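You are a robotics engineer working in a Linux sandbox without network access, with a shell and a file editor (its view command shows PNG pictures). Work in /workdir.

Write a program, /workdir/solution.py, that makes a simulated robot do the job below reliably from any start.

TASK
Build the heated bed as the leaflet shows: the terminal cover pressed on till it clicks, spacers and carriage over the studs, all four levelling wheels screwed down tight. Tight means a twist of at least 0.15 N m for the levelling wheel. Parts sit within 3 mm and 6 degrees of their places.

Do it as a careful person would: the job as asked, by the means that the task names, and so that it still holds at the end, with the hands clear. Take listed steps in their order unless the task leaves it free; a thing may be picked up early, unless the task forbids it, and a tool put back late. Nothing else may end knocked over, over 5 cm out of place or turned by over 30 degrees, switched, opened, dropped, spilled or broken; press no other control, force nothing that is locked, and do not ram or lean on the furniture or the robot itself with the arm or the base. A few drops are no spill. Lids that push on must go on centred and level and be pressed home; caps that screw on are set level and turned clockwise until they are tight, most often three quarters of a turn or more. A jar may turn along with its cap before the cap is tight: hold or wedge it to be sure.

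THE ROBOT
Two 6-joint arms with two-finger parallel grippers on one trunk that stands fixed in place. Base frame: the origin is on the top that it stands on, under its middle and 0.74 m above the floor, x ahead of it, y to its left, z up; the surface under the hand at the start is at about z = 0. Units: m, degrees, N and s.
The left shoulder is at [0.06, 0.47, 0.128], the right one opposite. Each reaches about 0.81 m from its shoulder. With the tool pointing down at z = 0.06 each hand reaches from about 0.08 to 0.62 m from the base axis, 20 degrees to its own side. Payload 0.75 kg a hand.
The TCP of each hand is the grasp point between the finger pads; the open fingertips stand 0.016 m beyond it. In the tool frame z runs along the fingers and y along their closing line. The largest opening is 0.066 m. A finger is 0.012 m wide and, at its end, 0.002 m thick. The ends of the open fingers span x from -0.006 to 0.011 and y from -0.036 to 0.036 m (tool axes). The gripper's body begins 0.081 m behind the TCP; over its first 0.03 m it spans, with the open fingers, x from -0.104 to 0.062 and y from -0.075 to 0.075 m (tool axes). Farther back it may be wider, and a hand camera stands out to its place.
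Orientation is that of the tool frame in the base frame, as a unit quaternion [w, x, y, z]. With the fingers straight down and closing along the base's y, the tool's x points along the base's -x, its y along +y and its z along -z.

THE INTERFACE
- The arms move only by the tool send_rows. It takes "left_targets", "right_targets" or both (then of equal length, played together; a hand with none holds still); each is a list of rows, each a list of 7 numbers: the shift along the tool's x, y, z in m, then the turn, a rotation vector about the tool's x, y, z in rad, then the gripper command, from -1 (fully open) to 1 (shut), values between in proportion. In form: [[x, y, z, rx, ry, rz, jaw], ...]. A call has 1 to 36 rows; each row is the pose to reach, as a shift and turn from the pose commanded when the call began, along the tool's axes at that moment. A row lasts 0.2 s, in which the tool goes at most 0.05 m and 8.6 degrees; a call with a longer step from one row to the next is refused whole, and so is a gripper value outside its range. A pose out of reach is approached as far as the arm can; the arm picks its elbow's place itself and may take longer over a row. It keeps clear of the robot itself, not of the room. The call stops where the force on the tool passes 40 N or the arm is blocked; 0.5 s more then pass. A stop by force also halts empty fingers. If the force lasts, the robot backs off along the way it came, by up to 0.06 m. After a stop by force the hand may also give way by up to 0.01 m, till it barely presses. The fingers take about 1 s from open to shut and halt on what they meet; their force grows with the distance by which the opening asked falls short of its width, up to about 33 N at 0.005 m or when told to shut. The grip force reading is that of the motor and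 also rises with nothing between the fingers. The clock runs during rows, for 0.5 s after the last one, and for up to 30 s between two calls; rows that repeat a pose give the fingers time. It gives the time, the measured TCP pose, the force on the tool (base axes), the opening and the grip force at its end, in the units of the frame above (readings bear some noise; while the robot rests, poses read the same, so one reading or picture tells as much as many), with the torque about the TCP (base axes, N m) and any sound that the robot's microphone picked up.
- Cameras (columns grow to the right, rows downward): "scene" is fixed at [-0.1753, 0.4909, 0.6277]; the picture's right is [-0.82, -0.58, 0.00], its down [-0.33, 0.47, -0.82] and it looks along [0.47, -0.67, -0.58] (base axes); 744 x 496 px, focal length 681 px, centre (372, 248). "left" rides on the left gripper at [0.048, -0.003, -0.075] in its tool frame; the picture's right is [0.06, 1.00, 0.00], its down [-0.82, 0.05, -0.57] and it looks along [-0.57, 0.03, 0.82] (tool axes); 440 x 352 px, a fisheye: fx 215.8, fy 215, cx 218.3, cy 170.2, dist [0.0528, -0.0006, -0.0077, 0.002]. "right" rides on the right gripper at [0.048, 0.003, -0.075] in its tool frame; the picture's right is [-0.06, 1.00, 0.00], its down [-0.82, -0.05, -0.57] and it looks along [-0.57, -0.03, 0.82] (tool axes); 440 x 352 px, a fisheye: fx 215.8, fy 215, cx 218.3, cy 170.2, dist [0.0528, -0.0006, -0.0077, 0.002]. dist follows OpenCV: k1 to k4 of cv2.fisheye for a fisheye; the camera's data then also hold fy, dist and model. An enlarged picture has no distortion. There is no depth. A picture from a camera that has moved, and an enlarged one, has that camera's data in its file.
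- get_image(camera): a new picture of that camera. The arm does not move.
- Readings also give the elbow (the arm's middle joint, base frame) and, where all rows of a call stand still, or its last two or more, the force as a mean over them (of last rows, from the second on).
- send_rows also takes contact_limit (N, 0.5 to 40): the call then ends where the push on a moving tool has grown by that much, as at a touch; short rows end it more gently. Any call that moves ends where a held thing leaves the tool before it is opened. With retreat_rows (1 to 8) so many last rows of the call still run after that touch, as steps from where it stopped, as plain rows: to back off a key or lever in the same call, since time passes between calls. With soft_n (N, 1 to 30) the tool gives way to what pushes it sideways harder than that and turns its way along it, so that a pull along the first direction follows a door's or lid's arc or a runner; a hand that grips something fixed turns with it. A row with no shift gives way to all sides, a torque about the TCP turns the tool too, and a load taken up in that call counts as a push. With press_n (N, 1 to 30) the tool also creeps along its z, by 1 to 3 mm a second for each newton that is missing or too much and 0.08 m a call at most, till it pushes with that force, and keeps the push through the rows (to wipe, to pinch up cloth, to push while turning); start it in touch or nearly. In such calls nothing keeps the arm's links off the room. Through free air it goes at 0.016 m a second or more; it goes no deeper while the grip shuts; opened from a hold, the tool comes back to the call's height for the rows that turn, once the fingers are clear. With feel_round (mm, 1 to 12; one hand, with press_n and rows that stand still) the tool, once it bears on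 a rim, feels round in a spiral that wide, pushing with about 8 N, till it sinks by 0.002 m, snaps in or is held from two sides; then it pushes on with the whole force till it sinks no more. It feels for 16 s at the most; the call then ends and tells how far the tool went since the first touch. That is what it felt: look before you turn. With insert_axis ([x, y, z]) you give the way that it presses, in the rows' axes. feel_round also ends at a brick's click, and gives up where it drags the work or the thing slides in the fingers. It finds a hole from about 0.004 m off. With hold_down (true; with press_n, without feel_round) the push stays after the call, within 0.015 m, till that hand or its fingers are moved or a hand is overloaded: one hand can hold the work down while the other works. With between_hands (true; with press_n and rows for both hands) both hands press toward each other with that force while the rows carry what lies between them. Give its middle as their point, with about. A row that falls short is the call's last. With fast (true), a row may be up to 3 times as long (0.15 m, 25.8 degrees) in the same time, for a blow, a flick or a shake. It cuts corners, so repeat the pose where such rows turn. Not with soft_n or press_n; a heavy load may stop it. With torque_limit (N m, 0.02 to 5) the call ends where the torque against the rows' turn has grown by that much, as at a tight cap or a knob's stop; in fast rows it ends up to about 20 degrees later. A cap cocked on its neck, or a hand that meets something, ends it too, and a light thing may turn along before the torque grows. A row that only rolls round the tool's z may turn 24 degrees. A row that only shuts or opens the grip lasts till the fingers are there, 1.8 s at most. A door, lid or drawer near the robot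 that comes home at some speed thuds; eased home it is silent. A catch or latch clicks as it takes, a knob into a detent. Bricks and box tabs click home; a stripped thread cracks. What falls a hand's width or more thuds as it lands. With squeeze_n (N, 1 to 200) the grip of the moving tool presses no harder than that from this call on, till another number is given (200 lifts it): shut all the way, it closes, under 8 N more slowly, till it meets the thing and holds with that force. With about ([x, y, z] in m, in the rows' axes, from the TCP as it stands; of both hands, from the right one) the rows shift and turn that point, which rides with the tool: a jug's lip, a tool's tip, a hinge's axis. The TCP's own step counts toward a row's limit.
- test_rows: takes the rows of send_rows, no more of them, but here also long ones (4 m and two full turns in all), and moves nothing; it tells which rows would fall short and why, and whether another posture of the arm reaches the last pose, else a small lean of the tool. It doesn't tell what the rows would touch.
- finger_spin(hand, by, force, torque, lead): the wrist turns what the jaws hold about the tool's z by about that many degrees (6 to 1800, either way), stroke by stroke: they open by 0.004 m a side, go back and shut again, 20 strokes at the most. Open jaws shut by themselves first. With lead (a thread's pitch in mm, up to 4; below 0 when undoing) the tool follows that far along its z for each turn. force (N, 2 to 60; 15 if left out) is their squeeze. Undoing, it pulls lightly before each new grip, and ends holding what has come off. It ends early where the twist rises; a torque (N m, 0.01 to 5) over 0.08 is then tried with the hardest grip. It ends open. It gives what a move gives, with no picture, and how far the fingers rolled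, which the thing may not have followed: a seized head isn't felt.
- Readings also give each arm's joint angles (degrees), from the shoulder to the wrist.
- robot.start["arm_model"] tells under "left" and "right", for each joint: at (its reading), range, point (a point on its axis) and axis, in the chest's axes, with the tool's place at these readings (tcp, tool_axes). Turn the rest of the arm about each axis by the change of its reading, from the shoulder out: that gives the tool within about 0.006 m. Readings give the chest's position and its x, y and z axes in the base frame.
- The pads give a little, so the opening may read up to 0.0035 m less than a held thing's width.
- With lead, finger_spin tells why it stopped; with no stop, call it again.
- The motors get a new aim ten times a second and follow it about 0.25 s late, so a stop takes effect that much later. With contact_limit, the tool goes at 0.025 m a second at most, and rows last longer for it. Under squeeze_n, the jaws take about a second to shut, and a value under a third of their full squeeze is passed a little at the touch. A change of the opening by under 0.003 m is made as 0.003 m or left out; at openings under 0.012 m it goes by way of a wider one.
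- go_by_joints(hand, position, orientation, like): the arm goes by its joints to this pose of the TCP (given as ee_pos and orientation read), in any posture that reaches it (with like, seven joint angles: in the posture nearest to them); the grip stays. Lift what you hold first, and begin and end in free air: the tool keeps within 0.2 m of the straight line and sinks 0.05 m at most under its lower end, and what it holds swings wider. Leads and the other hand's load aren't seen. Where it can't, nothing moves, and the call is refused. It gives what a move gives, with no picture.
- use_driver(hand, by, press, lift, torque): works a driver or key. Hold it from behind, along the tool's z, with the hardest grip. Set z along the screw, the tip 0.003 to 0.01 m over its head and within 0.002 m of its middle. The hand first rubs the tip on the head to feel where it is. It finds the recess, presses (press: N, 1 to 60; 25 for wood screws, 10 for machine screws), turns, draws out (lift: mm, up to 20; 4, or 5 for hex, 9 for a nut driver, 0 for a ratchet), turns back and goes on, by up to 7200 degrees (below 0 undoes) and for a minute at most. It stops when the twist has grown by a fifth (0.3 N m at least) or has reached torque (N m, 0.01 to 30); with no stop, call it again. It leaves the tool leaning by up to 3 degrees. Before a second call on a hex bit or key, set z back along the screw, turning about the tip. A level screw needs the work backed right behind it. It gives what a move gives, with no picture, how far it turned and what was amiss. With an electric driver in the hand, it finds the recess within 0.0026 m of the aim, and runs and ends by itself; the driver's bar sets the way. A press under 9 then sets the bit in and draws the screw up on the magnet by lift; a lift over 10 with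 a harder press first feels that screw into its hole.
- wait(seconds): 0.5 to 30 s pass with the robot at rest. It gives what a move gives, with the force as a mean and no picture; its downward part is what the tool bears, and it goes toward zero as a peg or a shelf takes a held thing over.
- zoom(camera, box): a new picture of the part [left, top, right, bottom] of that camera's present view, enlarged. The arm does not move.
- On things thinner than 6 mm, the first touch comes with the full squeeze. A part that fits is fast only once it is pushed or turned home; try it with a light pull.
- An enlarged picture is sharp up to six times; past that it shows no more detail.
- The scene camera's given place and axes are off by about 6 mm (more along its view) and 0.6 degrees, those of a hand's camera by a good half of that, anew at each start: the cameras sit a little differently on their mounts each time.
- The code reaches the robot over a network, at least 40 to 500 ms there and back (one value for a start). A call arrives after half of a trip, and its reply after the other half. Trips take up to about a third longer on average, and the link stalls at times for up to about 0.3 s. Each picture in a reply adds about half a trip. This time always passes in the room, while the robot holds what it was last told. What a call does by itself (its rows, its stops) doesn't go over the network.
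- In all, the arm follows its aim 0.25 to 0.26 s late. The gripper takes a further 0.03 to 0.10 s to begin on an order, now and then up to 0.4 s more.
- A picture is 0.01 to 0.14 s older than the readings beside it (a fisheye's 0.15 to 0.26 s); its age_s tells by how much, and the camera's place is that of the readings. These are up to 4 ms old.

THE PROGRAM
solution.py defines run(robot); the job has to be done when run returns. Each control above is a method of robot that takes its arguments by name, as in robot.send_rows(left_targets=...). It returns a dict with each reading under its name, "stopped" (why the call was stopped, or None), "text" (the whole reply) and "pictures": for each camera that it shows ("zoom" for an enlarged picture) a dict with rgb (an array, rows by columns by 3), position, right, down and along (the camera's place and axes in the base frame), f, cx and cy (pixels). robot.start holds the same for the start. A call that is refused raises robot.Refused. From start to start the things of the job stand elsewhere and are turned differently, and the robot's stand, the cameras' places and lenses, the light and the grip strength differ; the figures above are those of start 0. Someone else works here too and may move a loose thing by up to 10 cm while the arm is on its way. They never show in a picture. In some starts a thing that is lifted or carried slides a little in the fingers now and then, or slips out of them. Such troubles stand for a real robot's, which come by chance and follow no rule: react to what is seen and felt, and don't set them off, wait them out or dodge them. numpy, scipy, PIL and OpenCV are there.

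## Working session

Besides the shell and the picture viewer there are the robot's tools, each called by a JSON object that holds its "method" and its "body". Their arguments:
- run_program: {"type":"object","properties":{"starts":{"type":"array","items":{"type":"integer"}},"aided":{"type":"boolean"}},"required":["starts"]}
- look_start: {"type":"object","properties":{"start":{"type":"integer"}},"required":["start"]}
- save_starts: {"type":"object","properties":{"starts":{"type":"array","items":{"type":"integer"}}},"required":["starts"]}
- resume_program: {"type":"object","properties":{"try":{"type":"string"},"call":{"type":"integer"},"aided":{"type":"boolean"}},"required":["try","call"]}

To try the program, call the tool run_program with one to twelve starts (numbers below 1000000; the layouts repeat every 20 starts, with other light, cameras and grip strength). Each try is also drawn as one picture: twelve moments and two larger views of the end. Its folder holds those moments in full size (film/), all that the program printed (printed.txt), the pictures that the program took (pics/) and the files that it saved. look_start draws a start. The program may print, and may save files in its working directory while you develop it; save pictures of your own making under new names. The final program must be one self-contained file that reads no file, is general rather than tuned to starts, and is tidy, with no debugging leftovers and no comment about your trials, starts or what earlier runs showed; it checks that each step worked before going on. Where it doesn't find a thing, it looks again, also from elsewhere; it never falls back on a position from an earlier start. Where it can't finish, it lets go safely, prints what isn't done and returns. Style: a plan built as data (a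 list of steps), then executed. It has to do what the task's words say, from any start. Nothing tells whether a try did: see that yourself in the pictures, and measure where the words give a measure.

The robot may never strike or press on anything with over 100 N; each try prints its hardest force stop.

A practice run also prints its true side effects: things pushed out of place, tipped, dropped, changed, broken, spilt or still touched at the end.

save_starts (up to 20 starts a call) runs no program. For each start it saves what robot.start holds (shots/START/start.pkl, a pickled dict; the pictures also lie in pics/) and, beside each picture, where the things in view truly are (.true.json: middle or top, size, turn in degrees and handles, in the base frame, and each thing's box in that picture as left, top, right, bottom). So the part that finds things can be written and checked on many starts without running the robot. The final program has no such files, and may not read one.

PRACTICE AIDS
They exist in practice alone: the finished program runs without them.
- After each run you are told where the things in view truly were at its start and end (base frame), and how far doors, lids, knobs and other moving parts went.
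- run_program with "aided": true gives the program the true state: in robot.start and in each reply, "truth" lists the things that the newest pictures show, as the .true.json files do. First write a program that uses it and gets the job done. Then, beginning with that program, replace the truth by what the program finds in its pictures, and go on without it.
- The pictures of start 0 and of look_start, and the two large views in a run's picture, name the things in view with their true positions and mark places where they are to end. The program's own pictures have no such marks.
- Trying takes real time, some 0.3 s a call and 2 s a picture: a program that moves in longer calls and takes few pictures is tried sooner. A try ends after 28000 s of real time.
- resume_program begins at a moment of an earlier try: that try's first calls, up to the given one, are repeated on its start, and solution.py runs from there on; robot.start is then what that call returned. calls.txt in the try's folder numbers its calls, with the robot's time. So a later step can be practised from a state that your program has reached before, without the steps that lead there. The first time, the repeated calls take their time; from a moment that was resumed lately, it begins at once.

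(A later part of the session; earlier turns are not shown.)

```bash
cd /workdir && python3 dev/lu.py runs/03[6-9]*/log.txt runs/04*/log.txt | cut -c1-170
```

```text
036_start27 cover r   0 held [-0.1 -0.8] pitch -0.6 st [2] bed [-0.1  0.1] z 13.9 0.9/3.0 -0.4/3.7 1.5/6.5
036_start27 space r -10 held [-0.5 -0.1] pitch 0.2 st [3, 5] bed [-0.3 -1.7] z 13.7 1.8/2.4 1.6/3.2 -0.2/2.1 2.2/6.8
036_start27 space r   0 held [-1.4  0.7] pitch 0.0 st [2] bed [0. 0.] z 13.9 0.6/1.8 -0.7/2.2 1.8/9.8
036_start27 space l   0 held [-0.7 -0.3] pitch 0.0 st [3] bed [ 0.3 -0.2] z 13.8 1.2/2.0 0.8/2.6 2.1/10.1
036_start27 space r   0 held [-0.2  0.1] pitch -0.0 st [1] bed [0.6 0.9] z 15.3 0.7/1.8 0.0/1.6 0.8/5.6
036_start27 carri l -20 held [-0.3 -0.3] pitch -0.5 st [2] bed [0.  0.1] z 13.3 -0.6/1.4 0.9/1.9 2.1/6.9
036_start32 cover r   0 held [-0.1 -0.4] pitch -0.6 st [6] bed [0.3 0. ] z 13.9 1.0/2.9 0.2/5.2 2.1/8.9
036_start32 space r -10 held [ 0.8 -0.1] pitch 0.8 st [4, 1] bed [ 0.  -0.3] z 13.9 -0.3/2.4 -0.8/3.0 0.2/2.6 2.4/7.3
036_start32 space r -20 held [-1.5  0.2] pitch 0.7 st [4, 3] bed [0.3 0.6] z 13.8 -0.4/2.1 -0.6/3.1 1.2/2.8 2.5/9.7
036_start32 space l   0 held [-2.7 -0.4] pitch 0.0 st [2] bed [0.  0.5] z 13.9 0.7/2.5 5.4/10.6 W 0.7/5.4
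036_start32 space r   0 held [0.  0.2] pitch -0.0 st [3, 5, 4, 3] bed [ 0.2 -0.2] z 13.3 0.2/2.1 0.8/3.3 -0.0/2.2 0.2/3.4 -1.1/2.4 2.5/4.6
036_start32 carri l -20 held [0.3 0.1] pitch 0.1 st [7, 3] bed [ 0.1 -0.3] z 13.8 -0.8/1.2 1.5/1.6 -1.1/-0.1 2.6/3.4
036_start34 cover r   0 held [ 0.2 -1. ] pitch -0.0 st [4] bed [-0.5  0.2] z 13.9 -0.5/2.7 -0.1/3.1 1.8/7.8
036_start34 space r -20 held [-0.4 -1.5] pitch -0.5 st [1] bed [ 0.5 -0.1] z 13.2 -0.0/3.3 7.8/11.7 W
036_start34 space r -20 held [-0.2 -1.9] pitch -0.5 st [3] bed [ 0.5 -0.2] z 13.0 -0.4/3.1 8.1/13.3 W
036_start34 space r -20 held [ 0.  -2.2] pitch -0.5 st [2, 3] bed [ 0.  -0.5] z 13.2 -1.1/2.4 0.7/3.8 8.0/12.4 W
036_start34 space r -20 held [ 0.1 -2.4] pitch -1.1 st [2] bed [-0.1 -0.2] z 13.1 -0.6/1.8 7.7/13.6 W
036_start34 space r -10 held [-0.1 -0.6] pitch 0.8 st [3, 1, 3] bed [0.4 0.1] z 13.8 -0.9/2.7 -2.3/2.2 -0.1/2.8 1.0/2.6 2.4/6.9
036_start34 space r -20 held [-0.7 -0.9] pitch -0.5 st [2, 1] bed [0.8 1.5] z 13.0 0.6/2.8 0.0/2.1 7.9/14.2 W 4.5/4.1
036_start34 space l   0 held [ 1.2 -0.8] pitch 0.6 st [1, 2] bed [ 0.2 -0.6] z 13.4 -0.1/2.6 0.4/2.5 6.1/13.1 W 4.4/2.7
036_start34 space r   0 held [-0.3 -1.9] pitch 0.0 st [1, 3] bed [-0.1  0.9] z 13.2 -1.6/2.9 0.3/4.2 0.3/3.0 2.4/8.7
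036_start34 carri l  20 held [ 1.2 -0.9] pitch 1.7 st [4] bed [ 0.9 -0.3] z 15.3 0.4/1.6 0.7/2.3 3.2/8.5
036_start36 cover r   0 held [-0.2 -1.5] pitch 0.0 st [3] bed [ 0.1 -0.1] z 13.5 0.4/3.1 -0.0/2.3 1.8/7.0
036_start36 space r -10 held [0.2 0. ] pitch 0.2 st [2] bed [ 0.1 -0.2] z 13.3 -0.4/2.2 -0.7/1.6 2.6/6.7
036_start36 space r   0 held [-0.9  0.3] pitch 0.6 st [4, 1] bed [0.  0.3] z 13.9 -0.2/2.3 0.0/2.6 0.8/3.2 1.6/7.9
036_start36 space l   0 held [-1.9 -0.5] pitch -0.0 st [1] bed [0.2 0.1] z 13.2 0.1/2.2 6.0/13.4 W 2.0/12.8
036_start36 space r   0 held [-1.  -0.2] pitch -0.0 st [1, 2] bed [-0.3  0.3] z 13.3 0.4/3.3 -0.1/2.5 0.7/3.5 1.7/7.4
036_start36 carri r   0 held [-0.4 -3.8] pitch 1.1 st [4] bed [0.  0.1] z 13.5 -0.7/2.7 -0.5/2.8 3.5/5.9
036_start43 cover r   0 held [-0.3  1.8] pitch -0.0 st [4, 2] bed [0.1 0.1] z 14.3 -1.3/2.1 -0.9/2.8 -0.2/2.1 1.5/4.7
036_start43 space r -10 held [-1.4  2.5] pitch 0.2 st [5, 2, 6, 2, 3, 6] bed [ 0.6 -0.8] z 14.6 0.6/2.0 -2.5/0.8 -1.4/2.0 -3.5/0.6 0.3/3.1 -0.4/2.5 5.5/10.6 W 6.1/2.6 W
036_start43 space r   0 held [-1.3  0.9] pitch 0.0 st [2] bed [-0.1  0.3] z 15.3 0.1/1.7 5.3/8.5 W 4.6/3.6
036_start43 space l   0 held [-1.1  0.3] pitch -0.0 st [2] bed [-0.7  1.1] z 15.2 -0.3/0.9 6.6/6.2 W 1.4/10.3
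036_start43 space r   0 held [-1.1  0. ] pitch 0.0 st [1, 1, 2] bed [0.3 0.2] z 13.8 -0.9/2.4 0.2/2.8 0.3/2.1 -0.1/2.0 1.7/6.2
036_start43 carri l -20 held [ 0.5 -0.6] pitch 0.1 st [1, 6] bed [ 0.1 -0.1] z 13.0 -1.0/2.2 1.3/1.2 10.2/11.6 W
036_start43 carri l -20 held [ 0.4 -0.8] pitch -0.5 st [4, 2] bed [-1.   0.1] z 13.1 -0.2/1.6 0.1/2.0 0.4/1.8 4.7/6.8
037_start32 cover r   0 held [ 0.1 -0.5] pitch -0.6 st [4] bed [-0.1  0.3] z 14.2 -0.3/2.7 0.5/1.9 1.5/5.5
037_start32 space r -10 held [ 0.1 -1.8] pitch 0.8 st [7] bed [0.2 0.4] z 14.2 1.0/2.3 5.6/12.6 W 9.8/3.9 W
037_start32 space r -20 held [-1.  -0.7] pitch 0.7 st [3] bed [0. 0.] z 13.9 -1.1/2.3 5.9/13.2 W 4.7/3.1
037_start32 space l   0 held [-2.4  0.4] pitch 0.0 st [2] bed [-0.4 -0.3] z 14.0 1.3/2.4 -0.5/2.3 2.0/5.2
037_start32 space r   0 held [-0.8 -0.3] pitch 0.0 st [2] bed [-0.1 -0.6] z 13.1 0.0/2.1 -0.2/3.2 2.3/8.7
037_start32 carri l -20 held [ 0.5 -0.1] pitch -0.5 st [1] bed [-0.2  0.2] z 13.9 0.3/2.1 6.3/12.0 W 2.9/2.4
037_start34 cover r  35 held [0.7 0. ] pitch -33.9 st [1] bed [-0.1  0.4] z 13.3 0.3/1.3 0.7/4.2 2.6/6.3
037_start34 space r -20 held [-1.3 -1.3] pitch -0.5 st [1] bed [-0.2 -0.2] z 13.7 -0.2/2.1 6.4/12.5 W 3.4/2.8
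037_start34 space r -20 held [-1.9 -1.1] pitch -0.5 st [1, 1] bed [0.5 0.5] z 12.8 -1.3/2.7 0.6/3.3 0.7/3.7 3.1/9.7
037_start34 space l   0 held [-0.4 -0.6] pitch 0.6 st [6] bed [0.4 0.1] z 12.9 0.6/2.8 -0.6/2.0 2.3/8.9
037_start34 space r   0 held [-0.2 -1.6] pitch -0.0 st [1, 1] bed [0.  0.1] z 13.8 0.5/2.8 0.9/2.3 -0.1/2.2 2.0/8.4
037_start34 carri l  20 held [ 1.3 -1. ] pitch 1.7 st [4] bed [0.9 0. ] z 14.8 1.2/1.7 -0.7/2.3 3.0/7.5
037_start36 cover r   0 held [-0.8 -1.7] pitch 0.6 st [2] bed [0. 0.] z 13.4 -0.6/2.8 0.0/3.7 1.8/5.8
037_start36 space r -10 held [-1.3  0.1] pitch 0.2 st [2, 5] bed [0.2 0.2] z 13.5 -1.5/2.3 0.3/2.8 -0.1/2.7 1.8/6.0
037_start36 space r   0 held [-0.8 -0.5] pitch 0.0 st [4, 3, 1] bed [-0.1 -0.1] z 13.7 0.0/2.3 0.1/2.0 0.6/2.8 -0.4/2.1 2.2/7.3
037_start36 space l   0 held [-0.6 -0.4] pitch 0.0 st [4, 1] bed [0.6 0.4] z 13.3 -0.0/2.6 -0.4/3.3 0.4/3.1 1.7/6.2
037_start36 space r   0 held [-1.1  1.1] pitch -0.0 st [3] bed [0.8 0.2] z 14.0 0.5/2.7 0.1/2.4 1.4/7.7
037_start36 carri l -20 held [ 0.2 -0.6] pitch 0.1 st [1, 2] bed [0.4 0.1] z 12.9 -1.8/0.2 0.4/2.2 6.7/11.8 W 2.6/3.6
037_start43 cover r   0 held [-0.8  1.6] pitch -0.0 st [3] bed [-0.3  0.2] z 14.0 -0.6/2.6 -0.1/5.3 1.8/7.4
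037_start43 space r -10 held [0.8 1.5] pitch 0.2 st [7, 3] bed [0.5 2.1] z 13.9 0.5/2.8 0.5/2.9 7.7/12.1 W
037_start43 space r -10 held [1.6 0.4] pitch -0.4 st [2, 3, 1, 1, 4, 3] bed [0.4 0.1] z 13.8 0.0/3.3 -0.4/3.0 0.3/2.5 0.1/2.5 -0.2/3.4 0.6/2.2 -0.3/2.6 3.9/7.8
037_start43 space r   0 held [-1.7 -0.1] pitch 0.0 st [2] bed [-0.3  0.3] z 14.6 0.2/2.5 -1.4/3.3 1.6/2.3
037_start43 space l   0 held [-1.6  1.1] pitch -0.0 st [2] bed [0.5 0.2] z 14.5 -0.6/2.4 6.8/11.3 W 2.7/2.5
037_start43 space r   0 held [-0.5  1.5] pitch 0.0 st [4, 4] bed [-0.1  0.1] z 13.6 -1.0/1.3 0.1/3.3 0.5/3.8 2.2/8.5
037_start43 carri l -20 held [ 0.4 -0.5] pitch 0.1 st [4] bed [ 0.  -0.1] z 14.4 0.3/1.2 -1.0/1.2 3.9/7.4
039_start23 cover r   0 held [-0.5 -0.1] pitch 0.0 st [1] bed [0. 0.] z 13.3 -1.1/2.5 -0.0/3.8 1.5/7.1
039_start23 space r -10 held [0.1 0.6] pitch 0.2 st [2] bed [0.5 0.1] z 13.3 -0.4/2.4 -0.1/2.5 1.8/6.1
039_start23 space r   0 held [-0.8  0.4] pitch 0.0 st [7] bed [-0.1  0.4] z 13.7 0.6/2.9 5.2/12.0 W 5.5/4.2
039_start23 space l   0 held [-1.6  2.4] pitch 0.6 st [3, 5, 1, 1, 6, 2] bed [0.2 0. ] z 13.3 0.8/2.8 1.5/1.2 1.1/2.1 -1.9/1.7 1.2/2.8 -0.8/2.6 7.5/12.8 W 2.9/6.6
039_start23 space r   0 held [-2.3  1.1] pitch -0.0 st [3, 3, 3] bed [-0.1  0.1] z 12.9 -0.5/3.5 0.8/2.4 -0.1/3.3 5.3/13.6 W 6.5/3.9 W
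039_start23 carri l -20 held [-0.2 -1. ] pitch 0.7 st [3, 1] bed [0.1 0.2] z 13.1 -1.3/1.8 -0.9/0.3
039_start23 carri r   0 held [-1.1  1. ] pitch 2.9 st [7, 3] bed [ 0.  -0.3] z 13.5 -0.2/1.2 -1.2/1.6 6.7/10.7 W 2.6/1.6
039_start3 cover r   0 held [-0.6 -1.6] pitch -0.0 st [1] bed [-0.2  0. ] z 13.3 0.5/3.3 -0.1/4.1 1.7/5.2
039_start3 space r -10 held [-1.9  0.3] pitch 0.8 st [1] bed [ 0.  -0.4] z 13.2 0.0/2.1 -0.3/2.8 2.1/7.7
039_start3 space r   0 held [-1.5 -1.4] pitch 0.0 st [2, 1, 1, 1, 2] bed [0.  0.4] z 13.4 -0.4/2.0 -0.1/2.8 -0.5/1.7 0.3/3.2 -0.5/2.9 -1.0/2.0 2.3/8.8
039_start3 space l   0 held [-0.8 -1.3] pitch 0.0 st [3, 2] bed [0.1 0.1] z 13.3 -0.1/3.4 -0.1/2.6 0.2/1.5 2.1/7.1
039_start3 space r   0 held [-1.8 -0.6] pitch -0.0 st [3] bed [0.1 0.2] z 13.0 0.0/2.7 0.7/3.4 2.0/6.6
039_start3 carri l -20 held [-0.7 -1.4] pitch 0.7 st [2, 1, 1, 3, 4, 1] bed [ 0.5 -0.1] z 13.2 0.4/1.0 0.7/2.3 1.0/2.0 2.4/1.8 -1.4/1.0 0.8/1.0 0.3/1.6 3.6/10.4
039_start34 cover r  35 held [ 0.5 -4.1] pitch -33.3 st [1, 3] bed [-0.2  0. ] z 13.2 -1.1/1.8 0.2/1.7 0.7/4.8 2.6/9.4
039_start34 space r -20 held [-1.9 -2.2] pitch -0.5 st [1, 3, 2, 1] bed [ 0.6 -1. ] z 13.5 -0.6/2.7 0.4/2.2 0.3/2.1 -0.3/2.4 6.2/11.0 W 4.4/2.2
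039_start34 space r -20 held [-0.7  0. ] pitch -0.5 st [1, 3] bed [0.1 1.1] z 13.3 -0.0/2.5 0.0/2.1 -0.3/2.2 2.8/7.7
039_start34 space l   0 held [ 0.4 -0.4] pitch 0.6 st [2] bed [ 0.3 -0.2] z 12.9 -0.1/2.2 7.0/9.4 W 5.3/2.4
039_start34 space r   0 held [-1.  -0.1] pitch -0.6 st [5, 1] bed [-0.1  0.9] z 13.6 -0.3/1.6 0.5/2.1 0.5/2.9 2.0/7.6
039_start34 carri l  20 held [ 0.7 -0.6] pitch 2.3 st [3, 2, 1, 1, 3] bed [0.7 0. ] z 14.8 2.1/1.6 0.1/1.8 0.0/1.3 0.9/1.6 0.0/2.4 7.9/12.7 W 3.7/6.2
039_start43 cover r   0 held [-0.3 -0.5] pitch -0.0 st [2, 2] bed [0.  0.1] z 13.5 0.9/2.7 -0.1/2.5 0.4/4.5 2.2/9.3
039_start43 space r -10 held [-0.7  1.6] pitch 0.2 st [2, 6, 4, 2, 2] bed [ 0.8 -0.2] z 13.8 -0.4/-0.2 0.1/1.5 -0.5/1.3 -0.6/1.5 -1.3/0.9 3.5/2.2 3.1/7.5
039_start43 space r   0 held [-1.7  0.5] pitch 0.6 st [1, 1] bed [0.2 0.6] z 13.8 -0.8/3.5 -1.0/2.6 0.2/3.4 2.5/10.8
039_start43 space l   0 held [-0.9  1.6] pitch 0.0 st [3] bed [0.1 0.2] z 14.3 2.5/1.5 8.1/6.5 W
039_start43 space l   0 held [-1.   1.6] pitch 0.0 st [2, 3, 4, 3, 5, 2] bed [0.2 0.4] z 14.3 0.2/3.0 0.4/1.9 -0.0/3.3 0.4/2.6 0.1/2.8 -0.2/3.4 -0.4/2.5 2.6/8.8
039_start43 space r   0 held [-2.2  1.2] pitch -0.6 st [2, 1] bed [0.3 0.5] z 13.5 -0.9/1.5 -0.2/2.0 5.9/12.5 W 2.5/3.0
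039_start43 carri l -20 held [-0.3 -1.4] pitch 0.1 st [2] bed [ 0.3 -0.2] z 14.1 0.4/1.4 1.2/2.1 4.4/11.0
040_start17 cover r   0 held [ 0.2 -1.8] pitch 0.0 st [6] bed [ 0.2 -0.1] z 14.2 -0.2/2.0 0.3/7.0 2.2/10.7
040_start17 space r -10 held [ 0.2 -0.4] pitch 0.8 st [5, 3] bed [ 0.  -0.2] z 13.5 0.3/1.6 2.0/2.2 5.4/11.7 W 1.6/4.3
040_start17 space r   0 held [0.  0.1] pitch 0.0 st [3] bed [0.3 0. ] z 13.6 -0.4/3.2 0.7/1.9 2.6/8.4
040_start17 space r   0 held [-1.2 -0.1] pitch 0.0 st [2] bed [ 0.1 -0.3] z 13.5 -2.2/2.9 6.8/13.0 W 2.7/1.6
040_start17 space r   0 held [ 0.4 -0.8] pitch -0.0 st [3, 4, 2, 1] bed [-0.1 -0.2] z 13.8 -0.3/2.5 0.6/2.1 -0.5/2.5 -1.0/1.5 -0.4/2.2 2.7/6.1
040_start17 carri l -20 held [-0.8 -6.3] pitch 0.1 st [4] bed [0.5 0.2] z 12.9 -2.8/0.5 1.8/1.4 2.6/6.7
040_start17 wheel r   0 held [ 0.  -0.7] pitch -0.6 st [1, 3, 7, 3] bed [-0.3 -0.1] z 14.3 -1.0/1.8 1.8/2.4 0.2/2.8 -0.8/0.9 6.9/8.6 W 2.3/6.8
040_start17 wheel r   0 held [ 0.  -0.8] pitch 0.0 st [1] bed [-0.3  0.3] z 13.6 -0.4/2.7 2.6/6.6 2.7/12.1
040_start17 wheel r   0 held [ 0.  -0.6] pitch -0.0 st [6, 2, 3, 3] bed [-0.2 -0.1] z 13.6 -0.7/2.3 -0.8/1.7 1.3/2.2 0.3/2.0 2.3/9.5 2.4/10.8
040_start17 wheel r   0 held [ 0.1 -1.2] pitch 0.0 st [3, 2] bed [0.5 0. ] z 13.4 0.1/3.0 0.3/2.8 2.8/10.0 3.0/13.0
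040_start18 cover r   0 held [-0.6 -1.4] pitch 0.0 st [2] bed [ 0.  -0.1] z 13.8 -0.0/3.0 0.1/3.6 2.0/7.0
040_start18 space r -10 held [ 0.6 -0.1] pitch 0.2 st [4, 2, 2, 1] bed [ 0.2 -0.1] z 13.8 0.2/2.0 1.2/3.1 0.9/3.4 0.1/3.1 0.5/3.2 2.3/7.7
040_start18 space r   0 held [-0.1 -0.9] pitch -0.0 st [2] bed [-0.2 -0.4] z 13.5 1.1/2.6 6.5/11.0 W 3.3/3.0
040_start18 space l   0 held [ 0.5 -1.5] pitch 0.6 st [1, 2, 2, 3, 3, 4] bed [0.1 0.3] z 13.1 -0.1/1.8 0.6/2.2 0.5/2.3 0.0/1.4 -0.5/2.6 0.3/3.6 7.6/13.8 W
040_start18 space l   0 held [-1.7  1.2] pitch 0.6 st [2, 3, 1, 2, 7, 1] bed [-0.1  0.3] z 12.9 -0.6/2.7 -0.2/3.4 0.5/2.9 0.1/2.9 -0.7/2.2 0.2/3.6 4.0/8.2 -2.7/3.9
040_start18 space r  10 held [ 0.1 -0.8] pitch -0.2 st [6, 1, 2] bed [-0.1 -0.2] z 13.6 -0.5/2.4 -0.0/2.5 0.3/2.9 6.2/12.9 W 7.0/2.6 W
040_start18 carri l -20 held [ 0.4 -1.6] pitch 0.7 st [2, 4, 2, 4, 3, 3] bed [-0.3  0.3] z 13.3 -0.8/1.9 -0.4/2.0 1.8/1.3 0.4/1.3 -0.1/1.9 0.5/2.5 8.1/10.9 W
040_start18 carri l -20 held [ 0.4 -2. ] pitch -0.5 st [7, 1, 6, 3, 7, 6] bed [-0.1  0.2] z 13.2 1.5/1.4 1.5/1.6 1.2/2.7 0.1/1.7 0.5/2.4 0.5/2.9 -1.7/1.1 3.8/8.4
040_start18 wheel r   0 held [-1.   0.1] pitch 0.0 st [1, 4, 3, 2] bed [0.3 0. ] z 13.6 2.0/2.8 0.2/2.6 0.1/2.7 0.5/2.9 2.0/10.3 2.2/10.8
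040_start18 wheel r   0 held [ 0.  -0.3] pitch 0.0 st [2] bed [-0.3  0.2] z 13.7 -0.5/3.2 2.1/7.7 2.3/12.6
040_start18 wheel r   0 held [-1.4 -1.1] pitch 0.0 st [3, 5] bed [0.1 0.3] z 13.9 0.0/2.6 -0.9/1.5 6.6/12.0 W 2.1/8.8
040_start18 wheel r   0 held [-1.2 -0.3] pitch 0.0 st [3, 1, 3, 2, 1] bed [-0.3 -0.2] z 13.7 -0.3/2.7 0.1/1.9 0.6/2.5 0.3/2.7 0.7/2.0 2.1/9.3 2.2/11.9
040_start43 cover r   0 held [-0.1 -0.8] pitch 0.6 st [1] bed [-0.5  0.2] z 13.7 -0.8/2.6 0.5/2.6 2.2/5.6
040_start43 space r -10 held [-1.6  0.3] pitch 0.2 st [2] bed [0.2 0. ] z 13.8 -1.0/2.2 4.1/3.2 2.4/7.8
040_start43 space r   0 held [-0.4 -0.3] pitch 0.6 st [2, 3] bed [ 0.4 -1.1] z 14.2 0.2/1.6 -1.0/2.4 1.5/3.0 2.3/9.8
040_start43 space l   0 held [-2.1  1. ] pitch -0.6 st [3, 1, 4, 3, 2, 1] bed [0.4 0.4] z 14.9 0.3/3.1 -0.2/3.2 1.6/2.0 0.8/2.4 -0.6/2.9 -0.0/2.4 6.5/13.9 W
040_start43 space l   0 held [-2.4  4.2] pitch -0.6 st [1, 3] bed [0.1 0.7] z 14.7 0.6/3.3 0.7/2.9 6.1/10.8 W 5.0/1.6
040_start43 space r   0 held [-1.6  4. ] pitch -0.0 st [7, 1] bed [-0.3  0.9] z 13.5 0.1/3.1 -0.2/1.7 -0.2/2.6 2.3/6.8
040_start43 carri l -20 held [-0.3 -0.6] pitch 0.1 st [3] bed [0.5 0. ] z 13.9 1.9/2.2 8.5/12.6 W 3.7/1.7
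040_start43 wheel r   0 held [0.6 1.5] pitch -1.1 st [2, 2, 3] bed [-0.1 -0.3] z 13.4 0.3/2.7 0.7/3.1 -0.7/2.4 2.4/7.2 2.6/11.5
040_start43 wheel r   0 held [-0.4 -0.4] pitch 0.0 st [3] bed [0.2 0.7] z 14.0 -1.0/2.2 2.2/7.2 2.3/11.4
040_start43 wheel r   0 held [1.  7.1] pitch -0.6 st [3, 1, 5] bed [-0.2 -0.2] z 13.8 -0.7/2.6 0.8/2.5 -0.1/4.8 6.5/12.9 W 2.1/10.4
040_start43 wheel r   0 held [ 0.  -1.5] pitch -0.0 st [5, 2] bed [-0.2  0.5] z 13.4 -0.8/2.3 -0.1/3.5 6.8/13.5 W 2.4/11.9
041_start18 cover r   0 held [-1.  -1.2] pitch 0.0 st [2] bed [ 0.3 -0.5] z 13.9 -0.0/2.8 0.9/2.4 1.9/6.4
041_start18 space r -10 held [-0.1 -0.3] pitch 0.8 st [5, 2] bed [0.  0.3] z 13.9 0.0/2.6 0.3/3.1 -0.2/2.9 2.4/6.4
041_start18 space r   0 held [ 0.6 -1.8] pitch 0.0 st [4] bed [-0.2  0.2] z 13.8 -0.4/2.9 -0.2/3.2 2.2/8.3
041_start18 space l   0 held [-1.1  0.5] pitch 0.6 st [1] bed [0.  0.2] z 13.4 1.5/3.0 0.1/2.0 1.9/8.0
041_start18 space r   0 held [-0.5 -0.2] pitch 0.0 st [2, 4] bed [-0.1 -0.3] z 13.4 -0.5/2.4 -0.1/1.5 0.4/2.2 2.4/8.4
041_start18 carri l -20 held [-0.1 -0.6] pitch 0.1 st [7, 2, 1] bed [-0.6  0. ] z 13.4 -0.1/1.6 1.1/2.3 -1.3/1.6 6.4/9.9 W 2.1/5.0
041_start3 cover r   0 held [-0.5 -0.5] pitch 0.0 st [1] bed [0.  0.3] z 13.3 0.3/3.2 -0.0/6.4 2.0/6.6
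041_start3 space r -10 held [-1.6  0.1] pitch 0.2 st [2] bed [0.3 0. ] z 13.3 -0.1/2.6 -0.1/2.8 2.2/6.5
041_start3 space r   0 held [-0.8 -0.2] pitch -0.0 st [1] bed [-0.1  0.2] z 13.7 0.2/2.6 -0.1/2.5 1.9/8.0
041_start3 space l   0 held [-1.1 -0.8] pitch 0.0 st [3] bed [ 0.  -0.3] z 13.0 0.5/3.1 1.0/2.3 2.2/7.5
041_start3 space r   0 held [-2.  -0.4] pitch -0.0 st [1, 1] bed [-0.1  0.3] z 13.5 0.1/1.7 -0.6/2.5 0.9/1.2 1.4/6.9
041_start3 carri l -20 held [ 0.7 -1.3] pitch 0.1 st [2] bed [-0.1  0.1] z 13.2 1.8/1.8 0.7/2.5 3.0/7.3
041_start34 cover r  35 held [ 1.7 -1. ] pitch -32.7 st [2, 2] bed [-0.5  0.1] z 12.9 -0.5/2.0 0.0/2.7 0.9/4.9 2.8/8.4
041_start34 space r -20 held [-1.1 -1.3] pitch -0.5 st [1] bed [1.2 0. ] z 12.8 -0.5/3.3 7.5/11.0 W
041_start34 space r -20 held [-0.8 -1.9] pitch -0.5 st [5] bed [ 1.  -0.7] z 13.4 -0.0/3.8 0.1/2.1 2.7/8.4
041_start34 space r -20 held [-1.2 -0.7] pitch -0.5 st [4, 1] bed [-0.1  1.1] z 12.7 0.5/2.7 -0.6/3.0 1.1/2.8 3.1/10.4
041_start34 space l   0 held [ 0.5 -1.4] pitch 1.1 st [1] bed [0.6 0. ] z 13.0 0.7/2.9 5.9/12.4 W 6.0/2.6
041_start34 space r   0 held [-0.2 -1.1] pitch 0.0 st [1, 2] bed [0.6 0.7] z 13.5 0.6/2.2 -0.2/3.2 -0.7/2.3 2.1/8.5
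041_start34 carri l  20 held [ 1.3 -0.3] pitch 0.5 st [1] bed [ 0.7 -0.1] z 15.0 -0.1/1.1 0.9/1.5 2.3/6.0
041_start43 cover r   0 held [ 0.2 -0.3] pitch 0.0 st [3, 3] bed [-0.1  0.2] z 13.7 -0.1/2.7 0.9/3.1 0.8/2.2 2.1/6.7
041_start43 space r -10 held [-0.3  0.2] pitch 0.2 st [7, 1, 7] bed [0.5 2. ] z 14.6 2.2/0.7 2.9/1.8 -4.4/1.1 5.0/6.9 21.6/20.9 W
041_start43 space r -10 held [-0.5  0.2] pitch 0.2 st [4, 1] bed [ 0.7 -0.8] z 16.3 1.4/2.5 -1.8/1.4 4.6/5.9 20.5/19.8 W
041_start43 space r -10 held [ 0.9 -3.9] pitch -14.8 st [] bed [0. 0.] z 13.7
041_start43 space r   0 held [-0.7 -1.5] pitch -9.8 st [] bed [0. 0.] z 12.0
041_start43 space r   0 held [-1.2  0.7] pitch 0.6 st [] bed [0. 0.] z 12.2
041_start43 space r   0 held [0.  2.2] pitch 0.6 st [] bed [0. 0.] z 12.0
041_start43 space r   0 held [-1.7  2.7] pitch 0.6 st [] bed [0. 0.] z 12.1
041_start43 space r   0 held [-1.2  0.4] pitch 0.6 st [] bed [0. 0.] z 12.3
041_start43 space r   0 held [-0.4  0.5] pitch 0.6 st [] bed [0. 0.] z 11.9
041_start43 space r   0 held [-0.6  0.2] pitch 0.0 st [] bed [0. 0.] z 12.9
041_start43 space r   0 held [-2.   1.9] pitch -0.0 st [] bed [0. 0.] z 12.2
```

```bash
cd /workdir && grep -n "line_up" runs/041_start43/log.txt | head; awk 'NR>=1' runs/041_start43/log.txt | grep -n -A75 "> line_up.*spacer" | head -150 | cut -c1-190; cat dev/wrap.py | head -120
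```

```text
104:> line_up terminal cover
188:> line_up spacer
246:> line_up spacer
288:> line_up spacer
330:> line_up spacer
398:> line_up spacer
457:> line_up spacer
516:> line_up spacer
576:> line_up spacer
635:> line_up spacer
188:> line_up spacer
189-#121 t=228 send_rows R18 [392.1  -7.1 100.6] F [ -7.7 -10.3  -1.9] Tz -0.06 gap 14.6 9.7
190-#122 t=231 send_rows R8 [392.2  -6.9  82.7] F [-0.3  1.7  3.8] Tz -0.08 gap 14.6 9.7
191-  = settle 1 [-1.5  2.1  0.3  0.1  0.7  0.8]
192-#123 zoom camera=right box=[174, 107, 245, 193]
193-   fit#123 spacer n=1 score=0.97 [ 3.2 -0.1 14.2] d [-0.   0.1  0.1 -0.5 -0.1  0.1] tilt 170.0
194-  = see_held [ 3.2 -0.1 14.2] axis [-0.17 -0.   -0.98] gap 14.6
195-#124 zoom camera=right box=[55, 0, 360, 137]
196-   fit#124 mat n=3 score=0.96 [347.2 -54.2  12.6] d [-2.4 -0.8 -0.4  0.   0.  -0. ] tilt 0.0
197-#125 zoom camera=right box=[151, 33, 267, 139]
198-   fit#125 mat n=2 score=1.00 [346.4 -53.5  12.6] d [-0.9  0.8  0.  -0.   0.   0. ] tilt 0.1
199-  = corner [-0.89  0.78 -0.  ]
200-#126 t=235 send_rows R8 [388.8  -9.8  71.3] F [-3.2 -2.1  0.5] Tz 0.07 gap 14.6 9.7
201-#127 t=238 send_rows R8 [390.8  -9.9  76.5] F [0.5 1.3 1.7] Tz 0.04 gap 14.6 9.3
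202-#128 t=241 send_rows R8 [391.2 -10.9  73.7] F [-1.9 -2.   1.1] Tz -0.01 gap 14.6 9.8
203-#129 t=243 send_rows R8 [390.5  -7.9  77.1] F [0.7 1.8 2.9] Tz 0.1 gap 14.6 9.4
204-#130 t=246 send_rows R8 [390.1  -9.4  72.1] F [1.4 2.9 1.4] Tz -0.06 gap 14.6 9.3
205-#131 t=251 send_rows R8 [388.  -10.5  71.2] F [-5.3 -7.5 -0.8] Tz -0.05 gap 14.6 9.6
206-#132 t=255 send_rows R8 [390.7  -9.4  73.4] F [-0.2 -1.6  0.8] Tz 0.08 gap 14.6 9.5
207-  = settle 7 [ 0.2 -0.3 -1.7  0.1  0.   0.1]
208-#133 t=257 send_rows R2 [391.4  -9.2  71.8] F [-5.2 -6.1  0.7] Tz -0.1 gap 14.6 9.3
209-  = lower 2.2 F 0.7
210-#134 zoom camera=right box=[174, 107, 245, 193]
211-   fit#134 spacer n=1 score=1.00 [ 3.2 -0.2 14.2] d [ 0.  -0.  -0.  -0.4 -0.1  0.1] tilt 170.0
212-  = see_held [ 3.2 -0.2 14.2] axis [-0.17 -0.01 -0.98] gap 14.6
213-#135 zoom camera=right box=[48, 0, 374, 146]
214-   fit#135 mat n=3 score=0.96 [347.7 -51.6  14.6] d [ 0.4  2.7  1.6  0.5 -0.   0.2] tilt 0.5
215-#136 zoom camera=right box=[150, 41, 274, 152]
216-   fit#136 mat n=2 score=1.00 [347.7 -52.2  14.6] d [-0.1 -0.5 -0.  -0.   0.  -0. ] tilt 0.7
217-  = corner [-0.05 -0.53 -0.  ]
218-#137 t=262 send_rows R9 [391.2  -7.5  77.6] F [-1.5 -2.6  0.8] Tz 0.03 gap 14.6 9.3
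219-  = settle 1 [-0.3  0.4 -0.1 -0.3  0.1  0.1]
220-#138 t=263 send_rows R2 [392.5  -5.4  75.1] F [0.6 1.  1.8] Tz 0.07 gap 14.6 9.4
221-  = lower 2.9 F 1.8
222-#139 zoom camera=right box=[174, 107, 245, 193]
223-   fit#139 spacer n=1 score=0.95 [ 3.2 -0.2 14.2] d [-0.   0.   0.  -0.5 -0.1  0.7] tilt 170.0
224-  = see_held [ 3.2 -0.2 14.2] axis [-0.17 -0.02 -0.98] gap 14.6
225-#140 t=267 send_rows R9 [391.8  -6.5  80. ] F [-1.9  1.   0.2] Tz -0.07 gap 14.6 9.1
226-#141 t=270 send_rows R8 [392.4  -7.2  80.9] F [-0.4  0.1  2.3] Tz -0.07 gap 14.6 9.3
227-#142 t=274 send_rows R8 [392.   -8.2  75.9] F [-1.5 -1.5  0.3] Tz 0.03 gap 14.6 9.7
228-#143 t=276 send_rows R8 [391.6  -8.9  76.9] F [-2.2 -2.6 -0.4] Tz -0.06 gap 14.6 9.7
229-#144 t=280 send_rows R8 [390.4  -8.1  75.7] F [-6.1 -7.5 -0.9] Tz -0.1 gap 14.6 8.9
230-#145 t=284 send_rows R8 [390.5  -8.2  76.7] F [-4.8 -4.7  0.1] Tz -0.03 gap 14.6 9.7
231-#146 t=286 send_rows R8 [392.1  -6.6  84.4] F [-0.3  1.7  2.7] Tz -0.05 gap 14.6 9.9
232-  = settle 7 [ 0.7  1.2  6.7  0.5 -0.5 -0.1]
233-#147 t=288 send_rows R5 [391.9  -6.4  67.8] F [2.2 4.3 1.1] Tz -0.07 gap 14.6 9.6
234-  = lower -4.4 F 1.1
235-#148 zoom camera=right box=[174, 107, 244, 193]
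236-   fit#148 spacer n=1 score=1.00 [ 3.3 -0.2 14.1] d [ 0.1 -0.  -0.1 -0.2 -0.  -0.3] tilt 170.1
237-  = see_held [ 3.3 -0.2 14.1] axis [-0.17 -0.02 -0.99] gap 14.6
238-  = truth spacer [0. 1.] foot 0.043 tilt 1 yaw 28.0 -90.0
239-#149 t=290 send_rows R3 [391.1  -7.8  65.6] F [-3.3 -4.5  6.9] Tz -0.08 gap 15.0 11.6
240-  = lower 5.0 F 6.9
241-#150 t=293 send_rows R10 [394.1  -3.3  57.7] F [-4.9 -5.4 20.9] Tz -0.12 gap 15.5 13.0
242-  = lower 21.6 F 20.9
243-> wiggle
244-#151 t=296 send_rows R13 [394.7  -2.5  56.4] F [-4.1 -5.1 19.5] Tz -0.04 gap 15.2 11.3
245-#152 t=298 send_rows R7 [393.4  -6.   72.8] F [-4.  -3.7 -4. ] Tz -0.04 gap 15.2 11.7
246:> line_up spacer
247-#153 t=300 send_rows R3 [393.4  -9.2  95.5] F [-3.5 -5.3 -2.4] Tz 0.03 gap 15.2 10.9
248-#154 t=302 send_rows R8 [392.4  -5.2  85. ] F [0.9 1.5 2.8] Tz -0.01 gap 15.2 11.4
249-  = settle 1 [ 0.9  1.7  2.5  0.4 -0.1  0.1]
250-#155 zoom camera=right box=[174, 107, 244, 193]
251-   fit#155 spacer n=7 score=1.00 [ 5.8 -0.1  8.5] d [ 2.5  0.1 -5.6  1.1 34.4 -0.8] tilt 135.8
252-  = see_held [ 5.8 -0.1  8.5] axis [-0.7   0.   -0.72] gap 15.2
253-** SAY put a spacer over stud 1: the spacer has tilted in the fingers
254-#156 t=304 send_rows R3 [391.7  -6.3  90.7] F [-1.   0.3 -4.3] Tz -0.05 gap 15.2 11.4
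255-> set_down right
256-#157 t=309 send_rows R21 [243.  -78.8  96.3] F [4.  9.7 0.3] Tz 0.07 gap 15.2 11.3
257-#158 t=313 send_rows R15 [ 147.4 -125.    65.1] F [0.2 1.4 2.1] Tz 0.04 gap 15.2 11.4
258-#159 t=315 send_rows R8 [ 147.  -130.4   35.9] F [-0.2  2.1  2. ] Tz -0.07 gap 15.2 11.4
259-  = settle 1 [ 2.3 -2.1 -1.8  0.1 -0.3 -0.4]
260-#160 t=317 send_rows R6 [ 147.  -130.6   23.1] F [-0.8  0.9  8.4] Tz -0.02 gap 15.2 11.1
261-  = lower 3.4 F 8.4
262-> let_go
263-#161 t=318 send_rows R1 [ 147.1 -130.7   23.1] F [-1.   1.   4.5] Tz 0.01 gap 15.2 11.3
264-#162 t=320 send_rows R3 [ 147.3 -131.1   23.5] F [-1.3 -4.4 -0.9] Tz 0.0 gap 30.2 0.1
265-#163 t=322 send_rows R6 [ 148.  -130.4   58.7] F [ 0.9 -0.8 -4.9] Tz -0.03 gap 30.2 0.1
266-> inspect spacer
267-#164 t=327 send_rows R21 [ 149.3 -127.9   95.4] F [ 0.8  7.7 -0.6] Tz -0.06 gap 65.9 0.0
268-#165 t=330 send_rows R13 [ 150.4 -129.3   92.2] F [0.4 5.6 0.5] Tz -0.05 gap 65.9 0.0
269-#166 get_image camera=right
270-#167 zoom camera=right box=[178, 65, 257, 149]
271-   fit#167 spacer n=18 score=1.00 [ 144.5 -130.3    9.9] d [-0.5 -0.5 -0.9  0.2 -0.   0.9] tilt 0.2
272-  = plan right lean -10 cost 0.8 direct True closing [-0.97  0.24  0.  ] 1.4s
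273-> pick_up spacer right 
274-#168 t=335 send_rows R4 [ 149.3 -130.3   72.9] F [ 2.5  3.2 -1.8] Tz 0.05 gap 49.4 0.0
275-#169 t=337 send_rows R8 [ 146.  -131.3   50.2] F [-0.8  1.2  2.2] Tz -0.09 gap 29.8 0.2
276-  = settle 1 [-0.3 -0.4  0.   0.3 -0.4 -0. ]
277-#170 zoom camera=right box=[168, 72, 252, 169]
278-   fit#170 spacer n=2 score=1.00 [ 143.8 -130.2    9.5] d [-0.6  0.1 -0.4  0.4  0.4 -0.4] tilt 0.7
279-#171 t=340 send_rows R8 [ 145.9 -130.4   40.2] F [0.5 1.8 3.7] Tz -0.08 gap 29.8 0.1
280-  = settle 1 [ 0.2  0.5  0.2 -0.1 -0.1  0. ]
281-#172 t=342 send_rows R6 [ 145.7 -130.9   22.7] F [-0.1  1.7  2.9] Tz -0.07 gap 29.8 0.0
282-  = lower -0.0 F 2.9
283-#173 t=344 send_rows R3 squeeze_n=12 [ 145.9 -131.3   22.6] F [-0.6  0.2  0.3] Tz -0.05 gap 15.0 8.3
284-#174 t=345 send_rows R4 [ 147.  -130.8   45.7] F [ 0.1  0.1 -4.3] Tz -0.05 gap 14.7 9.3
285-#175 zoom camera=right box=[174, 108, 245, 195]
286-   fit#175 spacer n=1 score=1.00 [ 2.3 -0.2 13.5] d [-0.7 -0.2  0.5 -0.4 -0.1  0.4] tilt 170.4
287-  = see_held [ 2.3 -0.2 13.5] axis [-0.17 -0.01 -0.99] gap 14.7
288:> line_up spacer
289-#176 t=350 send_rows R16 [390.   -7.  101.8] F [ -8.5 -10.1  -2.5] Tz -0.06 gap 14.7 9.4
290-#177 t=353 send_rows R8 [388.9  -5.5  82.7] F [0.4 0.8 2.1] Tz 0.0 gap 14.7 9.5
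291-  = settle 1 [-2.3  2.1  1.   0.2  0.7  0.9]
292-#178 zoom camera=right box=[174, 109, 245, 195]
293-   fit#178 spacer n=1 score=0.95 [ 2.5 -0.1 13.2] d [ 0.2  0.1 -0.3 -0.6 -0.   0.6] tilt 170.4
294-  = see_held [ 2.5 -0.1 13.2] axis [-0.17 -0.02 -0.99] gap 14.7
295-#179 zoom camera=right box=[58, 0, 360, 139]
296-   fit#179 mat n=3 score=0.92 [345.1 -51.4  15.9] d [ 0.1 -0.2  0.1  0.3  0.1  0. ] tilt 0.6
297-#180 zoom camera=right box=[149, 40, 266, 146]
298-   fit#180 mat n=2 score=1.00 [344.4 -53.9  15.9] d [-0.7 -2.5 -0.   0.   0.  -0. ] tilt 0.6
299-  = corner [-0.71 -2.54 -0.  ]
300-#181 t=357 send_rows R8 [388.3 -11.2  75.8] F [-0.3  0.3  0.9] Tz -0.04 gap 14.7 10.0
301-#182 t=359 send_rows R8 [388.1 -11.1  77.1] F [-3.1 -2.1  0.6] Tz -0.08 gap 14.7 9.5
302-#183 t=362 send_rows R8 [389.2 -11.3  79.8] F [1.4 1.6 2.8] Tz -0.06 gap 14.7 9.5
303-#184 t=364 send_rows R8 [388.7 -10.9  77.7] F [-2.6 -3.1  1.3] Tz 0.05 gap 14.7 10.2
304-  = settle 4 [ 0.1 -0.5 -0.1 -0.  -0.   0.2]
305-#185 t=365 send_rows R2 [389.6 -10.3  73.7] F [-0.1  0.8  2.5] Tz 0.02 gap 14.7 10.4
306-  = lower 1.4 F 2.5
307-#186 zoom camera=right box=[174, 109, 245, 195]
308-   fit#186 spacer n=1 score=0.99 [ 2.5 -0.2 13.2] d [ 0.  -0.  -0.  -0.1 -0.   0.2] tilt 170.4
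309-  = see_held [ 2.5 -0.2 13.2] axis [-0.17 -0.02 -0.99] gap 14.7
310-#187 zoom camera=right box=[58, 0, 376, 147]
311-   fit#187 mat n=3 score=0.91 [344.7 -52.2  16.3] d [ 0.  -0.2  0.1  0.4  0.1  0.1] tilt 0.6
312-#188 zoom camera=right box=[153, 45, 275, 154]
313-   fit#188 mat n=2 score=1.00 [345.8 -52.2  16.3] d [ 1. -0.  0.  0. -0. -0.] tilt 0.6
314-  = corner [ 1.05 -0.06  0.  ]
315-#189 t=369 send_rows R9 [390.   -8.4  77.7] F [ 0.8 -0.1  2.1] Tz 0.1 gap 14.7 9.2
316-  = settle 1 [ 0.   0.3 -0.4  0.2 -0.2  0.1]
317-#190 t=371 send_rows R2 [389.8  -9.1  70.8] F [2.3 3.9 1.4] Tz -0.06 gap 14.7 9.5
318-  = lower -1.8 F 1.4
319-#191 zoom camera=right box=[174, 109, 245, 195]
320-   fit#191 spacer n=1 score=1.00 [ 2.5 -0.1 13.2] d [ 0.   0.   0.   0.4 -0.  -0.1] tilt 170.4
321-  = see_held [ 2.5 -0.1 13.2] axis [-0.17 -0.02 -0.99] gap 14.7
322-  = truth spacer [-1.  0.] foot 0.047 tilt 2 yaw -108.0 -90.0
323-#192 t=373 send_rows R4 [390.6  -8.4  65.7] F [1.  2.8 5.9] Tz -0.07 gap 15.2 11.7
324-  = lower 4.6 F 5.9
325-#193 t=375 send_rows R10 [392.9  -6.7  57.1] F [-6.1 -7.1 19.8] Tz -0.04 gap 15.4 11.4
326-  = lower 20.5 F 19.8
327-> wiggle
328-#194 t=379 send_rows R13 [393.4  -6.1  54.9] F [-1.7 -2.2 19.1] Tz -0.02 gap 15.2 11.1
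329-#195 t=381 send_rows R7 [391.6  -9.4  73. ] F [-3.  -2.3 -5.5] Tz -0.03 gap 15.0 12.1
330:> line_up spacer
331-#196 t=382 send_rows R2 [390.5 -12.   86.6] F [-2.9 -4.4 -5.1] Tz 0.04 gap 15.0 10.8
332-#197 t=384 send_rows R8 [388.8  -8.   78.8] F [1.  2.6 0.8] Tz -0.11 gap 15.0 10.9
333-  = settle 1 [-0.2  0.4 -2.7 -0.2  0.4 -0.2]
334-#198 zoom camera=right box=[174, 109, 245, 195]
335-   fit#198 spacer n=7 score=1.00 [ 3.9 -0.1  9.1] d [ 1.3  0.  -4.1  0.2 15.   0.1] tilt 155.4
336-  = see_held [ 3.9 -0.1  9.1] axis [-0.42 -0.01 -0.91] gap 15.0
337-#199 zoom camera=right box=[60, 0, 369, 142]
"""dev wrapper: logs calls, pictures and fits"""
import sys,pickle,time,numpy as np,cv2
sys.path.insert(0,'/workdir/dev')
import sol, dbg
from sol import *
class Rec:
    def __init__(s,robot):
        s._r=robot; s.start=robot.start; s.Refused=robot.Refused; s.n=0; s.f=open('log.txt','w'); s.truth=None; s.flush=lambda:None
    def log(s,*a): print(*a,file=s.f,flush=True)
    def checkpoint(s,J):
        for a in J.arms: a.robot=None
        os.makedirs('ck',exist_ok=True); pickle.dump(J,open(f'ck/{s.n}.pkl','wb')); s.log('checkpoint',s.n)
        for a in J.arms: a.robot=s
    def __getattr__(s,name):
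        fn=getattr(s._r,name)
        def g(**kw):
            s.flush(); r=fn(**kw); s.n+=1
            if 'truth' in r: s.truth=r['truth']
            o=' '.join(k[0].upper()+str(len(v)) if k.endswith('targets') else f'{k}={v}' for k,v in kw.items())
            h='left' if 'left_targets' in kw or kw.get('hand')=='left' else 'right'
            if h+'_ee_pos' in r and name not in('zoom','get_image'):
                extra=[l for l in r['text'].split('\n') if not l.startswith(('clock','left_','right_','chest','right joints','left joints'))]
                s.log(f"#{s.n} t={r['clock']:.0f}",name,o,(np.array(r[h+'_ee_pos'])*1e3).round(1),'F',np.array(r[h+'_wrist_force']),'Tz',r[h+'_torque'][2],'gap',round(r[h+'_finger_gap']*1e3,1),r[h+'_gripper_force'],*extra)
            else: s.log(f'#{s.n}',name,o)
            return r
        return g

import os,traceback,functools
NAMES={id(MAT):'mat',id(COVER_SHAPE):'cover',id(SPACER_SHAPE):'spacer',id(WHEEL_SHAPE):'wheel',id(CARRIAGE_SHAPE):'carriage'}
def instrument(R):
    os.makedirs('fits',exist_ok=True); real=sol.fit; cur={}
    def flush():
        if cur:
            v=cur['view']; b=max(cur['res'],key=lambda r:r[0][1]); (T,sc),shape,guess=b[0],b[1],b[2]
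            R.log(f"   fit#{cur['n']}",NAMES.get(id(shape),'fingers'),f"n={len(cur['res'])} score={sc:.2f}",unframe(T)[:3].round(1),'d',difference(T,guess).round(1),'tilt',round(tilt(T),1))
            cv2.imwrite(f"fits/{cur['n']:04d}_{NAMES.get(id(shape),'f')}.png",dbg.draw(v,[(shape,guess,(255,0,0)),(shape,T,(0,255,0))],f"#{cur['n']} {sc:.2f}",1.3))
            rgb=v.rgb; v.rgb=rgb.astype(np.uint8)
            pickle.dump((v,[(r[0],NAMES.get(id(r[1]),r[1]),r[2],[getattr(x,'__name__',x) for x in r[3]]) for r in cur['res']]),open(f"fits/{cur['n']:04d}.pkl",'wb')); v.rgb=rgb
            cur.clear()
    def fit(view,shape,guess,*a,**k):
        if cur and (cur['view'] is not view or len(cur['res'][0][1])!=len(shape)): flush()
        r=real(view,shape,guess,*a,**k)
        cur.setdefault('view',view); cur.setdefault('n',R.n); cur.setdefault('res',[]).append((r,shape,guess,a)); return r
    sol.fit=fit; R.flush=flush
    def trace(cls,name,show=None):
        f=getattr(cls,name)
        @functools.wraps(f)
        def g(self,*a,**k):
            if name not in('settle','lower','see_held','see_bed','survey','close_on','press'): flush(); R.log('>',name,*[getattr(getattr(x,'kind',x),'name',getattr(x,'side','')) for x in a if not isinstance(x,np.ndarray)])
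            n=R.n
            try: r=f(self,*a,**k)
            except Setback as e: flush(); raise
            flush()
            if show and (name!='survey' or R.n>n): R.log('  =',name,*show(self,r,a,R.n-n))
            return r
        setattr(cls,name,g)
    for n in('inspect','pick_up','set_down','line_up','see_bed','let_go','see_tipped_cover','tighten','press_home','close_on','take_again'): trace(Job,n)
    trace(Job,'stroke',lambda s,r,a,n:r)
    trace(Job,'see_held',lambda s,r,a,n:(s.hold.pose[:3,3].round(1),'axis',s.hold.pose[:3,2].round(2),'gap',round(s.hold.arm.gap(),1)))
    trace(Job,'see_seat',lambda s,r,a,n:(r[1] and round(r[1],1),))
    trace(Job,'calibrate',lambda s,r,a,n:(a[0].error,unframe(s.bed)))
    trace(Job,'survey',lambda s,r,a,n:[(p.kind.name.split()[-1][:2],*p.pose[:2,3].round().astype(int).tolist()) for p in s.loose] if n else '')
    trace(Arm,'settle',lambda s,r,a,n:(n,difference(s.pose(),a[0]).round(1)))
    trace(Arm,'lower',lambda s,r,a,n:(round(r,1),'F',s.force()))
    trace(Arm,'press',lambda s,r,a,n:(r,n))
    trace(Arm,'wiggle')
    pg=sol.plan_grip
    def plan_grip(*a):
        t=time.time(); r=pg(*a); R.log('  = plan',r[0].arm.side,'lean',r[0].lean,'cost',round(r[0].cost,1),'direct',r[1],'closing',(a[2].pose[:3,:3]@r[0].closing).round(2),f'{time.time()-t:.1f}s'); return r
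    sol.plan_grip=plan_grip
    co=Job.carry_out
    def carry_out(self,step):
        flush(); R.checkpoint(self); R.log('=====',step.name); return co(self,step)
    Job.carry_out=carry_out
    def pr(*a): flush(); R.log('** SAY',*a); print(*a)
    sol.print=pr

def main(robot,ck=None,first=0):
    R=Rec(robot); instrument(R)
    if ck:
        R.n=int(os.path.basename(ck)[:-4]); J=restore(R,'/workdir/runs/'+ck); sol.PLAN=PLAN[len(J.fitted):]; sol.Job=lambda r:(setattr(sol,'Job',Job),J)[1]
    try: sol.run(R)
    except Exception: R.flush(); R.log(traceback.format_exc()); print('CRASH',traceback.format_exc()[-600:])
    R.flush()

def restore(R,path):
    J=pickle.load(open(path,'rb')); K={k.name:k for k in(COVER,SPACER,CARRIAGE,WHEEL)}
    for p in J.loose+J.fitted+[h for h in(J.hold,J.placed) if h]: p.kind=K[p.kind.name]
    for a in J.arms: a.robot=R; a.__dict__.setdefault('clicked',False); a.__dict__.setdefault('drag',0.06)
    J.__dict__.setdefault('surveyed',True)
    return J

def inject(seed,which):
    """dev only: drop the part once on its way, for the steps named"""
    rng=np.random.default_rng(seed); lu=Job.line_up; done=set()
    def line_up(self,step,offset):
        key=[w for w in which if w in step.name and w not in done]
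        if key:
            done.add(key[0]); arm=self.hold.arm
            end=raised(self.hold.seated(self.bed),step.entry+35); e=arm.to_read(end)
            corners=[arm.aim,raised(arm.aim,max(0,TRAVEL_HEIGHT-arm.aim[2,3])),raised(e,max(0,TRAVEL_HEIGHT-e[2,3])),e]
            reads=[r for p in zip(corners,corners[1:]) for r in arm.line(*p)]
            n=int(rng.integers(1,len(reads)+1)); arm.run_through(reads[:n][:36])
            sol.print('INJECTED DROP at',arm.pose()[:3,3].round())
            arm.set_gap(self.hold.width+8); arm.set_gap(0); raise Setback('slipped')
        return lu(self,step,offset)
    Job.line_up=line_up
```

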